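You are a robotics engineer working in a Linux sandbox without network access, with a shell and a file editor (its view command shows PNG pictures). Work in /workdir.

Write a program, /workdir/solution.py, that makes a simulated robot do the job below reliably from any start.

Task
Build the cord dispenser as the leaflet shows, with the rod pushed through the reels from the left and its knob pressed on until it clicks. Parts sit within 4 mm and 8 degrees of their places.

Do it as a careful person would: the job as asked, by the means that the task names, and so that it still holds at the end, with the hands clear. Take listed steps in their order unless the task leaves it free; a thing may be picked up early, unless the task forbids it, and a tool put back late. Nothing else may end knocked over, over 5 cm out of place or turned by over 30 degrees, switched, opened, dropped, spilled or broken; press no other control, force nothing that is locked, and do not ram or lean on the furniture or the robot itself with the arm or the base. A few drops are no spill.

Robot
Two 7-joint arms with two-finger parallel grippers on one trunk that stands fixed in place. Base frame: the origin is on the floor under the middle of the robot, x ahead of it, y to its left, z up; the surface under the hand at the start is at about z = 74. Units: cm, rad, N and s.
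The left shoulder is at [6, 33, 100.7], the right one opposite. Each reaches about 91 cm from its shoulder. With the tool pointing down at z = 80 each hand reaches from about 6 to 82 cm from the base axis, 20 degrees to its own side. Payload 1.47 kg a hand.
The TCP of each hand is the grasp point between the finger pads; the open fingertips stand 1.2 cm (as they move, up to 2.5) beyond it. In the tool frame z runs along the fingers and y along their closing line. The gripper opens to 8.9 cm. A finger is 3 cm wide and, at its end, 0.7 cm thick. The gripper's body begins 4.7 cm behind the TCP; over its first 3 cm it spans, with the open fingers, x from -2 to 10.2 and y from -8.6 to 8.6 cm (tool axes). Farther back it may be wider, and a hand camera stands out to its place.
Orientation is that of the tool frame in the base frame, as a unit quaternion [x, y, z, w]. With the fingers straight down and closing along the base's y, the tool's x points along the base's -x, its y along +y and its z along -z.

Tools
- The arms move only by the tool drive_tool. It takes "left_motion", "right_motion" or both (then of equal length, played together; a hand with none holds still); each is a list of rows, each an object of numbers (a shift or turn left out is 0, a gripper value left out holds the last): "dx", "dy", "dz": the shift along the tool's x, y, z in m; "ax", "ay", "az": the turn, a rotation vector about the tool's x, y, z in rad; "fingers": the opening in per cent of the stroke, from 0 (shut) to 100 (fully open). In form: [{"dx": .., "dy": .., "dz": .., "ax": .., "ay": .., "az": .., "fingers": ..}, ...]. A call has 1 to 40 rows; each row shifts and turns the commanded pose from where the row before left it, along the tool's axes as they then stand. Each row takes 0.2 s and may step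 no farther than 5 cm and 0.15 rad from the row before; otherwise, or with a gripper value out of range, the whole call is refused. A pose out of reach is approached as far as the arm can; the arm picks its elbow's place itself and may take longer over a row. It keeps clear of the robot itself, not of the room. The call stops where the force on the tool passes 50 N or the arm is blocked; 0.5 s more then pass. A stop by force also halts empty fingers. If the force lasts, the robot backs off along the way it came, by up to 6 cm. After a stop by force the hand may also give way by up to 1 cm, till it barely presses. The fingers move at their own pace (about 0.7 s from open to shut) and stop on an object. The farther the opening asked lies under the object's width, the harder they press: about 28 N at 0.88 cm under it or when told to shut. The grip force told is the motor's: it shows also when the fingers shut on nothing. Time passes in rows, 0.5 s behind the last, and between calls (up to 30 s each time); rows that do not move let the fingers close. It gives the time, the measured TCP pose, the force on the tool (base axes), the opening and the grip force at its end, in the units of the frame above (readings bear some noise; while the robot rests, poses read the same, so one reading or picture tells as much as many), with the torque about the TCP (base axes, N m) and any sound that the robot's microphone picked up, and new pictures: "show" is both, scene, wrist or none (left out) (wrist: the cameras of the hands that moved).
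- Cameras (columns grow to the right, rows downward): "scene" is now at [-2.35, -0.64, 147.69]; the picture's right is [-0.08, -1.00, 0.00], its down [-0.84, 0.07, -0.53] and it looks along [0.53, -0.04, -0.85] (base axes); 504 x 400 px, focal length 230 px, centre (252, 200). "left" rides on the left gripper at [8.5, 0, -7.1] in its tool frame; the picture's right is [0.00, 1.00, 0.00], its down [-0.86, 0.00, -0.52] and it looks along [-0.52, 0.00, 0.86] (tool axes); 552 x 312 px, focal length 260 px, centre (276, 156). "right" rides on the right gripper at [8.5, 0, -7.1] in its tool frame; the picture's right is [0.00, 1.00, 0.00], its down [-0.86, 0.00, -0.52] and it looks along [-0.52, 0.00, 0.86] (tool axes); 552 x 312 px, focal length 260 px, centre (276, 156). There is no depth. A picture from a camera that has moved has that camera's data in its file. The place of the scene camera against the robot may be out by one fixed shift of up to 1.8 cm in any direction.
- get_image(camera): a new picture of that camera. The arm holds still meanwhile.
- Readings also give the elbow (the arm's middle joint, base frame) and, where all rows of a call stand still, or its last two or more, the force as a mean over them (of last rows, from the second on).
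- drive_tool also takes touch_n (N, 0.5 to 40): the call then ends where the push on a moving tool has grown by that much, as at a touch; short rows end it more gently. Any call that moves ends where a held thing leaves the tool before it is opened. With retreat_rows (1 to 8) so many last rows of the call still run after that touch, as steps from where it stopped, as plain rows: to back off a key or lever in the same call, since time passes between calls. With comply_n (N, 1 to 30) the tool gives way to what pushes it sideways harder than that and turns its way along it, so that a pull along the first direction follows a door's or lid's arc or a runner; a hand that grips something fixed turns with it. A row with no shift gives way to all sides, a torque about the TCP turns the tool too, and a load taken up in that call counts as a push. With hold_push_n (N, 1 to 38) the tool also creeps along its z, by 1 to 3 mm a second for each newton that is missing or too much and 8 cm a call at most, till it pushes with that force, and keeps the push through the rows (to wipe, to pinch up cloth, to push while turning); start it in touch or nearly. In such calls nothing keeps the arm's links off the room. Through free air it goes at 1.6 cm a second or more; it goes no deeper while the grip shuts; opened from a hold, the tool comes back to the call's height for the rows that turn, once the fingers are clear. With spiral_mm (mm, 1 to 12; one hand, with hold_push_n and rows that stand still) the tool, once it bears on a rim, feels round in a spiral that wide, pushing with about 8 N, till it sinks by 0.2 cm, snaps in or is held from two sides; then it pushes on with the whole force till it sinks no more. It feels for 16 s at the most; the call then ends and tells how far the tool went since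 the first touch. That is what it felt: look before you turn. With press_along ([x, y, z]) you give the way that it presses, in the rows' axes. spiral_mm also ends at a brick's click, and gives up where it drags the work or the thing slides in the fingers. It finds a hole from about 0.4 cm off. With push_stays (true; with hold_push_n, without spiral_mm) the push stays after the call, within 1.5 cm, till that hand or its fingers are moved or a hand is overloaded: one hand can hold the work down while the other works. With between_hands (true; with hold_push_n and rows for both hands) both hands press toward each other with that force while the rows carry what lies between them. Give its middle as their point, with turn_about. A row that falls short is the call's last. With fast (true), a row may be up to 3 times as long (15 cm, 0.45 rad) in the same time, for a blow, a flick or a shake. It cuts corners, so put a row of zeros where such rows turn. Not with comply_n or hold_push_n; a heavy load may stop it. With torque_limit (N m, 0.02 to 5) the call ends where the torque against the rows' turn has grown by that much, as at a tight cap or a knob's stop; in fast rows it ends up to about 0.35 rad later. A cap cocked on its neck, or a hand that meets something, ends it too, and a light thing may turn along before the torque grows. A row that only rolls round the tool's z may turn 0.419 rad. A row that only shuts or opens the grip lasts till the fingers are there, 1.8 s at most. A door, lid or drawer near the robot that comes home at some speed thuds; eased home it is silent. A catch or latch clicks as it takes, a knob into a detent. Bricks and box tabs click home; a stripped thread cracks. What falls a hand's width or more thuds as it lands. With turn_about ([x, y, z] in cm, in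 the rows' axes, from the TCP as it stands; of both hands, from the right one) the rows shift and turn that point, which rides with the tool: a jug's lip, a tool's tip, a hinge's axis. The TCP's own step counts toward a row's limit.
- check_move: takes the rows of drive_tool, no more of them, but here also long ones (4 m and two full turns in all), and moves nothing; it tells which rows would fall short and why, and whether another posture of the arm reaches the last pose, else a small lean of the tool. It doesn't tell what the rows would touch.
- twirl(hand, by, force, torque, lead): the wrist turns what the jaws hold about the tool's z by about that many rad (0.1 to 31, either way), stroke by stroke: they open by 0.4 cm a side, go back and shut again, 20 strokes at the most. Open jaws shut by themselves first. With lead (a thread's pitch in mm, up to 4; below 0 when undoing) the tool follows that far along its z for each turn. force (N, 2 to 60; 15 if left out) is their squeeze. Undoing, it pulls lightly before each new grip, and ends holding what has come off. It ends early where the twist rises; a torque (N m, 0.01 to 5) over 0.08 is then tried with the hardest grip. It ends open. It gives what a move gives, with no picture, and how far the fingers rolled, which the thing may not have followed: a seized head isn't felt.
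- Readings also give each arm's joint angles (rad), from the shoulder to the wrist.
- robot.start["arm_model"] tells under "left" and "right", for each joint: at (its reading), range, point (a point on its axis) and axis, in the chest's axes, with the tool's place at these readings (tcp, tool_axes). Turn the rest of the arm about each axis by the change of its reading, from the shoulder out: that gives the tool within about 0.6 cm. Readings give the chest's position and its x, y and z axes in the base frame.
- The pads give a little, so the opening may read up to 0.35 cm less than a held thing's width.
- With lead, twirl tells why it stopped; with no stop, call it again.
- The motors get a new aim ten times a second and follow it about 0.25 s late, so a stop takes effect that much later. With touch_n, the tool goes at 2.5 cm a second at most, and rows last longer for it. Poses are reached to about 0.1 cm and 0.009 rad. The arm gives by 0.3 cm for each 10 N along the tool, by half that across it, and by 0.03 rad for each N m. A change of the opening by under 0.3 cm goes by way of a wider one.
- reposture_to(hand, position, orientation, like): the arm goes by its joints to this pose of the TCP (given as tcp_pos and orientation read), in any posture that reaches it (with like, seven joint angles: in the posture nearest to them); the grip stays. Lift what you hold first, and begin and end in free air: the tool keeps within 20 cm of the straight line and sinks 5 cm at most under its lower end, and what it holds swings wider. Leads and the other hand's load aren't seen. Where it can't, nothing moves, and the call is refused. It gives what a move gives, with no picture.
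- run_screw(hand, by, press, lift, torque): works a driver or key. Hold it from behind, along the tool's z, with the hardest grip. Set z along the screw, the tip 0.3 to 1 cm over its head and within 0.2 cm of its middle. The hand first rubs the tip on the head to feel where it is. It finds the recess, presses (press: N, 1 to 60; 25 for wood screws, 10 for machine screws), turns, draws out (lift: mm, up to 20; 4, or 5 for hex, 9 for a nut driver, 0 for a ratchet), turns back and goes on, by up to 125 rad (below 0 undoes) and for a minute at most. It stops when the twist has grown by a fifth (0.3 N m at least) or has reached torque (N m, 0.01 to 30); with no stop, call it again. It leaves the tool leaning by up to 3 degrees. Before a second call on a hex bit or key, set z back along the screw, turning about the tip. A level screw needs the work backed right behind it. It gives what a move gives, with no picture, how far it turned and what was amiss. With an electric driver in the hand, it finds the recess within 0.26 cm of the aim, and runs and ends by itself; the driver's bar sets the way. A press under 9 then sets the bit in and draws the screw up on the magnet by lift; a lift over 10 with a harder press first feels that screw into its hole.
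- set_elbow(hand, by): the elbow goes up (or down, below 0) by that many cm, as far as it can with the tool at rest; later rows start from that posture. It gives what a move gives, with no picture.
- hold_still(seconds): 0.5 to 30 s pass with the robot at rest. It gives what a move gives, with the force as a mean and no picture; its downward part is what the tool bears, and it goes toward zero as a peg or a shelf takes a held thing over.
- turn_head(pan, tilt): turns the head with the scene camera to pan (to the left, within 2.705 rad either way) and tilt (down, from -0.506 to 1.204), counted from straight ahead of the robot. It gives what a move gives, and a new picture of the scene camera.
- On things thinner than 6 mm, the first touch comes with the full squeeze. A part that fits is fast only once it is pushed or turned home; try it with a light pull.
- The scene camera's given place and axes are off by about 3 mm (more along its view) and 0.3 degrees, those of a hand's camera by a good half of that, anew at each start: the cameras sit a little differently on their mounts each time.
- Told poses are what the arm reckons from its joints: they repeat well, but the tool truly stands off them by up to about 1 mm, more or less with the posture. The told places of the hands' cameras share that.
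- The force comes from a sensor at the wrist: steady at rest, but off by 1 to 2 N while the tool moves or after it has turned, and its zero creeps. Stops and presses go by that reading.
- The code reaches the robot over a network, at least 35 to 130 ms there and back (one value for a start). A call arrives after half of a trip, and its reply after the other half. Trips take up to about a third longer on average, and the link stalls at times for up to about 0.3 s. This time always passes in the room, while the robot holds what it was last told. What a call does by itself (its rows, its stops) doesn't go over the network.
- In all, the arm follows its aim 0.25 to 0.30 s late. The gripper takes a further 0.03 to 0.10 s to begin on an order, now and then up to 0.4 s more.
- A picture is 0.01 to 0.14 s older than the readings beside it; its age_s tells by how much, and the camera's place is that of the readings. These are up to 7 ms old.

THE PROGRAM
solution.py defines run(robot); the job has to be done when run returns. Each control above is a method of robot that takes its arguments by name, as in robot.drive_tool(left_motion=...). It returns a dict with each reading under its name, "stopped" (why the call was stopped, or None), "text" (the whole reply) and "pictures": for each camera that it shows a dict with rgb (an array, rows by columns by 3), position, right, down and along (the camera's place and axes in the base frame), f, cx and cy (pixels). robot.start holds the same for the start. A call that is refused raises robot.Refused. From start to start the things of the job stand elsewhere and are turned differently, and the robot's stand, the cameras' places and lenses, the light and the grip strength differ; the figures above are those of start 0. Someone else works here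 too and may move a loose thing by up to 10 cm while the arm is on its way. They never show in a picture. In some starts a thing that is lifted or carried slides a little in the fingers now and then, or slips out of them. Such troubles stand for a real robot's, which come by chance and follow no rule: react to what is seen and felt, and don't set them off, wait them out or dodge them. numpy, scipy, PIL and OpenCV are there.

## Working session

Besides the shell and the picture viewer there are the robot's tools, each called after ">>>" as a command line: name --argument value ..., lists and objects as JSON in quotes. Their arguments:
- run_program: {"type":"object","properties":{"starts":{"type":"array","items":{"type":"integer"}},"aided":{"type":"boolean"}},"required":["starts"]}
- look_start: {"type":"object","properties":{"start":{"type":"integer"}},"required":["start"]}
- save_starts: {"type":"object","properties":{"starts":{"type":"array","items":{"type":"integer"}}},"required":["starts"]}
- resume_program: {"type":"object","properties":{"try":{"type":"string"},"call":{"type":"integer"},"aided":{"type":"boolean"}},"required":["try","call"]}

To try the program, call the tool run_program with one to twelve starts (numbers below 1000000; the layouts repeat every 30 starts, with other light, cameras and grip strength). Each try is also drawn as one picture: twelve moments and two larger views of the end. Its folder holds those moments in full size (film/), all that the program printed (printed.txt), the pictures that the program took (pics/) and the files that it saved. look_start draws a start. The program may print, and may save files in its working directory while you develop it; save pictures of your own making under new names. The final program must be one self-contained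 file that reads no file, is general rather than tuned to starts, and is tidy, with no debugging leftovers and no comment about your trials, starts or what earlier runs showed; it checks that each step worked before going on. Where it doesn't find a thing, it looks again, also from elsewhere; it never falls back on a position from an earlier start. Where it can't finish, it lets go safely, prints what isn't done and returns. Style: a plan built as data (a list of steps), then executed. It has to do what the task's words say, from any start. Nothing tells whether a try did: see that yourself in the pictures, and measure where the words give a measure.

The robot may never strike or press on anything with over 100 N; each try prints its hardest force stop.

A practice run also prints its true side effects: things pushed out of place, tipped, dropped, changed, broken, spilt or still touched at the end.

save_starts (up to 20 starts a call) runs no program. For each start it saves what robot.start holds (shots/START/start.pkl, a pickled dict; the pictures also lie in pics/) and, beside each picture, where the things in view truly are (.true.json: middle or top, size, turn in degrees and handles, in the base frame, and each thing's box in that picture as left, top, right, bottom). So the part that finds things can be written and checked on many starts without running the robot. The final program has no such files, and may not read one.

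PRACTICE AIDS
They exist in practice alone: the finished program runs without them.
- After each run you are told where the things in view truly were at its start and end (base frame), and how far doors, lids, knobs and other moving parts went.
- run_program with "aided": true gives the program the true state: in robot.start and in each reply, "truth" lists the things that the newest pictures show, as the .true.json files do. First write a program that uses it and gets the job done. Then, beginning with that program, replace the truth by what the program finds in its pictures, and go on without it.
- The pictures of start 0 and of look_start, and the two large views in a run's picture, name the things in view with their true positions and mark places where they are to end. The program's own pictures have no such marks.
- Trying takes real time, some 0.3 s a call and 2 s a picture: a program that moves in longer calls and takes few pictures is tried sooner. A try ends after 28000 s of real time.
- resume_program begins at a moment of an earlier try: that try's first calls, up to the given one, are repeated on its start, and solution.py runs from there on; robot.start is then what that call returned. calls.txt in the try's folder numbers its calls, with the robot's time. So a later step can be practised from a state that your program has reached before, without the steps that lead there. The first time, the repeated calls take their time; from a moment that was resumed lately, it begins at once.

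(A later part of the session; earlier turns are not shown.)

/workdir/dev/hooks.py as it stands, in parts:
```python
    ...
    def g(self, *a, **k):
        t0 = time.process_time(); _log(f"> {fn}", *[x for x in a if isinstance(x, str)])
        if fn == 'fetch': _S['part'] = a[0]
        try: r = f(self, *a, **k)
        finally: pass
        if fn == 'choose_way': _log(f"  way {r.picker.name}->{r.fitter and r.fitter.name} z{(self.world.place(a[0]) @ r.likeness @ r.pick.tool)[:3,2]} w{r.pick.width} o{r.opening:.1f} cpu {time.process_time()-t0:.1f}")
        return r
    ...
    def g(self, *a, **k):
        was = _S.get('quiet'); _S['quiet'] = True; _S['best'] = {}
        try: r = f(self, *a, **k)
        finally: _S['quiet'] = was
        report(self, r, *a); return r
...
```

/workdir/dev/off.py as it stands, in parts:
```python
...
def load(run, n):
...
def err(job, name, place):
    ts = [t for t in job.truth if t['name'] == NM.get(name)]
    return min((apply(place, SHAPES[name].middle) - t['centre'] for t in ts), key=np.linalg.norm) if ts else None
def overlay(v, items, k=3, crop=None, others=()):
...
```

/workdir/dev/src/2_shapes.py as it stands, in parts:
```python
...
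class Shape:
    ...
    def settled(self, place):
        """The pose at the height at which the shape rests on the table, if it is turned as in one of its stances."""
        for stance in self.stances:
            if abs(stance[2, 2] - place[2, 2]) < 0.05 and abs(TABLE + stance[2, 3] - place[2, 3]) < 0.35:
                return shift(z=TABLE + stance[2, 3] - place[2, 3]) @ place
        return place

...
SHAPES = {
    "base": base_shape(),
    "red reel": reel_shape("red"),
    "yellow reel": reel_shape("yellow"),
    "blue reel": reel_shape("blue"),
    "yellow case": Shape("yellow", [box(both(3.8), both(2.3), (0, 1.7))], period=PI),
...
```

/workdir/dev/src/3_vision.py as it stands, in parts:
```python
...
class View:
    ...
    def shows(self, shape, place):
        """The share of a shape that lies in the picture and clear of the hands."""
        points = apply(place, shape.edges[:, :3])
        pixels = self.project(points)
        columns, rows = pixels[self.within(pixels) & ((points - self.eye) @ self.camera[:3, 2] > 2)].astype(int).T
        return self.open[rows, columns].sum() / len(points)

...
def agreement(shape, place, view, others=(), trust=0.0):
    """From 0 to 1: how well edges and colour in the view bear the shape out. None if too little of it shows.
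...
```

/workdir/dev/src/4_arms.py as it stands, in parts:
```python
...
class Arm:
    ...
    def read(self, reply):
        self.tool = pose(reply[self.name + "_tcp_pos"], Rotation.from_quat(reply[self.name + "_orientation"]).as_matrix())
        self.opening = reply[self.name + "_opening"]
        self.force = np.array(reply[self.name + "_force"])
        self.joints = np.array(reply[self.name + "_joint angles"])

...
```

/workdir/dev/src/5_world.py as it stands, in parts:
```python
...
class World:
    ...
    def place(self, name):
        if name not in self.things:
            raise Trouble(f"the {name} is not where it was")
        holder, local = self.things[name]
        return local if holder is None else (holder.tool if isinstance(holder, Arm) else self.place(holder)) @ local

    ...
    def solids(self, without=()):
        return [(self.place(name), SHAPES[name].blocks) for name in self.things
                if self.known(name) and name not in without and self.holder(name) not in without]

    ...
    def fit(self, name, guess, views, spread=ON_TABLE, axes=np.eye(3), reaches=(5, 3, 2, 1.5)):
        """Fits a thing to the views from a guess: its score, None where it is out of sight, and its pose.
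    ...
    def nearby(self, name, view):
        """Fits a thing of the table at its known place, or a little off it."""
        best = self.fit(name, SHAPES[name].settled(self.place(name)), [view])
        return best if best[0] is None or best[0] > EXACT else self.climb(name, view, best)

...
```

```bash
cd /workdir; grep -B14 -A6 '!!!' runs/027_start30/dev.log | grep -v "view\|^>" | cut -c1-190; echo ------; grep -B16 -A4 '!!!' runs/027_start33/dev.log | grep -v "view\|^>" | cut -c1-190
```

```text
    offset knob [ 0.1   0.   -0.06] rot [-0.09 -0.17  0.02]
=== step 11 comb on its pins (after call 276)
  way right->right z[-0.  0. -1.] w1.6 o3.8 cpu 0.0
#277 t469.8 drive r n33 {} p[30.35  1.02 86.2 ] F[ 0.5  0.5 -1.1] o3.73 g0.1 q3=0.43 q7=2.18   
#278 t470.8 drive r n2 {} p[30.35  0.89 86.21] F[ 0.5  0.5 -1.4] o3.73 g0.1 q3=0.43 q7=2.17   
    fit comb 0.8 moved [0.   0.01 0.02] err[-0.08  0.01 -0.01]
#280 t471.9 drive r n1 {} p[30.3   0.91 84.2 ] F[ 0.6  0.5 -0.8] o3.73 g0.1 q3=0.43 q7=2.20   
#281 t474.8 drive r n13 {'touch_n': 5} p[30.37  0.96 79.42] F[ 0.  -0.3  0.9] o3.73 g0.4 q3=0.41 q7=2.27 STOP row 12 (right hand): touch asked; the  
#282 t475.9 drive r n2 {} p[30.29  0.9  84.25] F[-0.1 -0.1 -0.1] o3.73 g0.1 q3=0.43 q7=2.19   
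!!! the right hand met something on its way
#283 t476.7 drive r n1 {} p[30.3   0.88 85.93] F[-0.1  0.2  0. ] o3.73 g0.2 q3=0.43 q7=2.17   
=== step 11 comb on its pins (after call 283)
#284 t481.1 drive r n15 {} p[ 35.98 -30.01  97.99] F[0.2 0.  0.1] o8.88 g0.0 q3=-0.08 q7=1.71   
#285 t482.1 drive r n2 {} p[ 35.98 -29.98  97.97] F[ 0.  -0.2 -0.1] o8.88 g0.1 q3=-0.08 q7=1.71   
#286 t491.3 drive l n40 {} p[39.2   2.21 98.53] F[0.2 0.5 0.3] o8.88 g0.0 q3=0.50 q7=-1.59   
------
    fit base 0.77 moved [-0.01  0.   -0.02] err[ 0.04 -0.    0.14]
    fit base 0.65 moved [ 0.06  0.12 -0.02] rot [-0.04 -0.06  0.07] err[0.1  0.12 0.12]
    held2 blue reel [0.8] first 0.80 n1 moved [-0.12 -0.    0.06] nominal+ [-0.12 -0.    0.06] rot [-0.   -0.12 -0.01] err[ 0.05 -0.02  0.06]
#163 t292.2 drive l n6 {'touch_n': 5} p[45.37 -6.89 84.95] F[-0.1 -0.2 -0.6] o5.57 g27.9 q3=-0.27 q7=2.26   
    fit base 0.57 moved [ 0.   -1.24 -0.01] err[ 0.05 -1.25  0.13]
    fit base 0.39 moved [ 0.04  0.35 -0.01] rot [-0.03 -0.1   0.14] err[ 0.09 -0.9   0.12]
    held2 blue reel [0.81] first 0.81 n1 moved [ 0.02  0.   -0.03] nominal+ [-0.1   0.    0.03] rot [ 0.   -0.29 -0.07] err[0.06 0.02 0.04]
#166 t295.3 drive l n4 {'touch_n': 5} p[45.39 -8.21 84.94] F[ 0.3  0.4 -0.6] o5.57 g27.7 q3=-0.26 q7=2.27   
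    fit base 0.5 moved [ 0.01 -1.2  -0.  ] err[ 0.06 -2.45  0.13]
    fit base 0.21 moved [ 0.04  0.18 -0.01] rot [-0.01 -0.06  0.19] err[ 0.1  -2.27  0.13]
    held2 blue reel [0.8] first 0.80 n1 moved [-0.01 -0.    0.01] nominal+ [-0.11  0.    0.04] rot [ 0.   -0.25 -0.06] err[ 0.08 -0.    0.02]
!!! the base has moved
#169 t298.1 drive l n2 {} p[45.39 -8.17 87.65] F[-0.2 -0.2 -0.8] o5.57 g27.9 q3=-0.27 q7=2.28   
=== step 6 blue reel in the right bay (after call 169)
#170 t299.1 drive l n2 {} p[45.4 -9.4 87. ] F[ 0.1  0.  -0.6] o5.57 g27.0 q3=-0.26 q7=2.29   
    fit base 0.37 moved [-0.   -0.45 -0.03] err[ 0.06 -2.9   0.11]
    search base 0.46 at [44.24 -6.92 74.04] err[ 0.05 -4.23  0.11]
    fit base 0.53 moved [ 0.05  2.61 -0.06] err[0.1  0.17 0.07]
    held2 blue reel [0.78] first 0.78 n1 moved [ 0.01 -0.   -0.01] nominal+ [-0.1  -0.    0.03] rot [-0.   -0.26  0.02] err[ 0.09  0.01 -0.01]
!!! the base has moved
=== step 6 blue reel in the right bay (after call 172)
```

```bash
cd /workdir; grep -A32 '=== step 6 blue reel in the right bay (after call 172)' runs/027_start33/dev.log | cut -c1-170; grep -B32 '#166 t295' runs/027_start33/dev.log | grep "view\|watch\|repos"; grep -A14 '#286 t491' runs/027_start30/dev.log | cut -c1-170;  grep -B6 '#280 t471' runs/027_start30/dev.log | grep view
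```

```text
=== step 6 blue reel in the right bay (after call 172)
> fetch blue reel
> line_up blue reel
#173 t304.9 drive l n2 {} p[45.4  -6.72 87.04] F[ 0.1  0.  -0.6] o5.57 g27.6 q3=-0.27 q7=2.27   
> watch blue reel
  view 60 left
  view 61 right
    fit base 0.76 moved [-0.03 -0.22  0.07] err[ 0.07 -0.05  0.14]
    fit base 0.65 moved [ 0.04  0.17 -0.03] rot [-0.04 -0.04  0.01] err[0.1  0.12 0.11]
    held2 blue reel [0.79] first 0.79 n1 moved [-0.03  0.01  0.03] nominal+ [-0.13  0.    0.06] rot [ 0.   -0.09 -0.15] err[ 0.1  -0.04 -0.  ]
#176 t307.2 drive l n6 {'touch_n': 5} p[45.36 -6.96 84.97] F[ 0.  -0.1 -0.5] o5.57 g28.0 q3=-0.26 q7=2.27   
  view 62 left
  view 63 right
    fit base 0.77 moved [-0.   -0.    0.01] err[ 0.07 -0.05  0.16]
    fit base 0.52 moved [ 0.03  0.18 -0.04] rot [-0.01 -0.05 -0.04] err[0.09 0.13 0.12]
    held2 blue reel [0.79] first 0.79 n1 moved [ 0.01 -0.   -0.01] nominal+ [-0.12  0.    0.05] rot [ 0.   -0.18 -0.13] err[ 0.06 -0.07  0.04]
#179 t308.5 drive l n1 {} p[45.36 -6.96 84.89] F[ 0.   0.1 -0.5] o5.57 g27.8 q3=-0.26 q7=2.27   
#180 t313.3 drive l n21 {'touch_n': 5} p[45.38 -6.92 80.04] F[-0.2 -0.2  0.2] o5.57 g27.5 q3=-0.24 q7=2.25 STOP row 21 (left hand): touch asked; the   
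    offset blue reel [-0.   -0.03 -0.05] rot [-0.05 -0.03 -0.03]
    offset blue reel [-0.   -0.03 -0.05] rot [-0.05 -0.03 -0.03]
> let_go blue reel base
#181 t314.5 drive l n2 {} p[45.38 -6.91 80.03] F[-0.2 -0.1  0. ] o6.84 g0.0 q3=-0.24 q7=2.25   
#182 t316.1 drive l n5 {} p[45.33 -6.89 88.09] F[ 0.   0.1 -0.2] o6.84 g0.2 q3=-0.27 q7=2.28   
> review blue reel
  view 64 left
  view 65 right
    fit base 0.79 moved [-0.01  0.02 -0.02] err[ 0.05 -0.03  0.13]
    fit base 0.75 moved [ 0.04  0.17 -0.04] rot [-0.06 -0.05  0.06] err[0.09 0.15 0.09]
    reviewed blue reel [0.7, 0.7] off [-0.06 -0.02  0.03] err[0.07 0.04 0.07]
=== step 7 rod started from the left (after call 184)
> fetch rod
> choose_way rod
  way left->left z[-0.  0. -1.] w1.0 o3.2 cpu 0.3
  view 49 right
  view 50 left
  view 51 left
> watch blue reel
  view 52 left
  view 53 right
  view 54 left
  view 55 right
#286 t491.3 drive l n40 {} p[39.2   2.21 98.53] F[0.2 0.5 0.3] o8.88 g0.0 q3=0.50 q7=-1.59   
#287 t493.7 drive l n9 {} p[ 35.63   0.92 100.96] F[-0.1 -0.2  0.1] o8.88 g0.0 q3=0.61 q7=-2.44   
#288 t495.2 repos l n0 {} p[ 35.6    0.92 100.96] F[-0.4 -0.2 -0.1] o8.88 g0.0 q3=0.05 q7=-2.52   
#289 t496.2 drive l n2 {} p[ 35.61   0.93 100.94] F[-0.3 -0.1  0. ] o8.88 g0.0 q3=0.05 q7=-2.52   
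  view 85 left
    search comb 0.77 at [30.02 -5.14 74.  ] err[ 0.02  0.16 -0.  ]
> fetch comb
> choose_way comb
  way right->right z[ 0. -0. -1.] w1.6 o3.8 cpu 0.0
> pick comb
#291 t505.8 drive l n40 {} p[42.88 19.18 98.42] F[ 0.3  0.  -0.2] o8.88 g0.0 q3=-0.06 q7=1.29   
#292 t507.6 drive l n6 {} p[44.05 22.01 97.98] F[-0.1  0.1 -0.5] o8.88 g0.0 q3=-0.02 q7=1.86   
#293 t508.6 drive l n2 {} p[44.04 22.01 97.98] F[ 0.   0.  -0.3] o8.88 g0.0 q3=-0.02 q7=1.85   
#294 t512.3 drive r n13 {} p[29.99 -5.11 86.35] F[ 0.3  0.4 -0.2] o3.8 g0.1 q3=0.39 q7=2.01   
#295 t513.3 drive r n2 {} p[29.92 -5.16 86.29] F[-0.1  0.2 -0.3] o3.8 g0.1 q3=0.39 q7=2.01   
  view 84 right
```

```bash
cd /workdir; export OMP_NUM_THREADS=1; cat > /tmp/t.py <<'E'
exec(open('/workdir/dev/off.py').read())
ims=[]
for n in (54,62):
    job,v,arm=load('027_start33',n); w=job.world
    p=w.place('base'); s,q=w.fit('base',SHAPES['base'].settled(p),[v]); print(n,s,err(job,'base',p),err(job,'base',q), v.shows(SHAPES['base'],p), v.level)
    s2,q2=w.nearby('base',v); print(s2,err(job,'base',q2))
    ims.append(overlay(v,[('base',q2)],k=2,others=w.solids(['base'])))
    for pl in (p,q,q2):
        near = [(pp, blocks) for pp, blocks in w.solids(['base'])]
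        group=[('base',pl)]+[(part,pl@local) for part,local in w.load('base').items()]
        print([(nm,agreement(SHAPES[nm],pp,v,near+[(qq,SHAPES[t].blocks) for t,qq in group if qq is not pp])) for nm,pp in group])
cv2.imwrite('/tmp/g.png',np.vstack(ims))
E
python /tmp/t.py
```

```text
54 0.5672036734283609 [ 0.04 -0.    0.14] [ 0.05 -1.25  0.13] 0.660759493670886 96.91755676269531
0.5672036734283609 [ 0.05 -1.25  0.13]
[('base', 0.8151928117554856), ('first divider', None), ('second divider', 0.7527654987102298), ('yellow reel', 0.6702358315156488), ('red reel', 0.7319397405026774)]
[('base', 0.7890597585819126), ('first divider', None), ('second divider', 0.0003606430198886019), ('yellow reel', 0.38493292333371554), ('red reel', 0.31796507074049574)]
[('base', 0.7890597585819126), ('first divider', None), ('second divider', 0.0003606430198886019), ('yellow reel', 0.38493292333371554), ('red reel', 0.31796507074049574)]
62 0.7740323242824312 [ 0.07 -0.05  0.14] [ 0.07 -0.05  0.16] 0.6582278481012658 92.32713317871094
0.7740323242824312 [ 0.07 -0.05  0.16]
[('base', 0.7932434130346454), ('first divider', None), ('second divider', 0.770355882757588), ('yellow reel', 0.7088802160046087), ('red reel', 0.7164179400073235)]
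[('base', 0.7972074813636162), ('first divider', None), ('second divider', 0.7944202515344103), ('yellow reel', 0.7019428858745945), ('red reel', 0.7214456285729562)]
[('base', 0.7972074813636162), ('first divider', None), ('second divider', 0.7944202515344103), ('yellow reel', 0.7019428858745945), ('red reel', 0.7214456285729562)]
```

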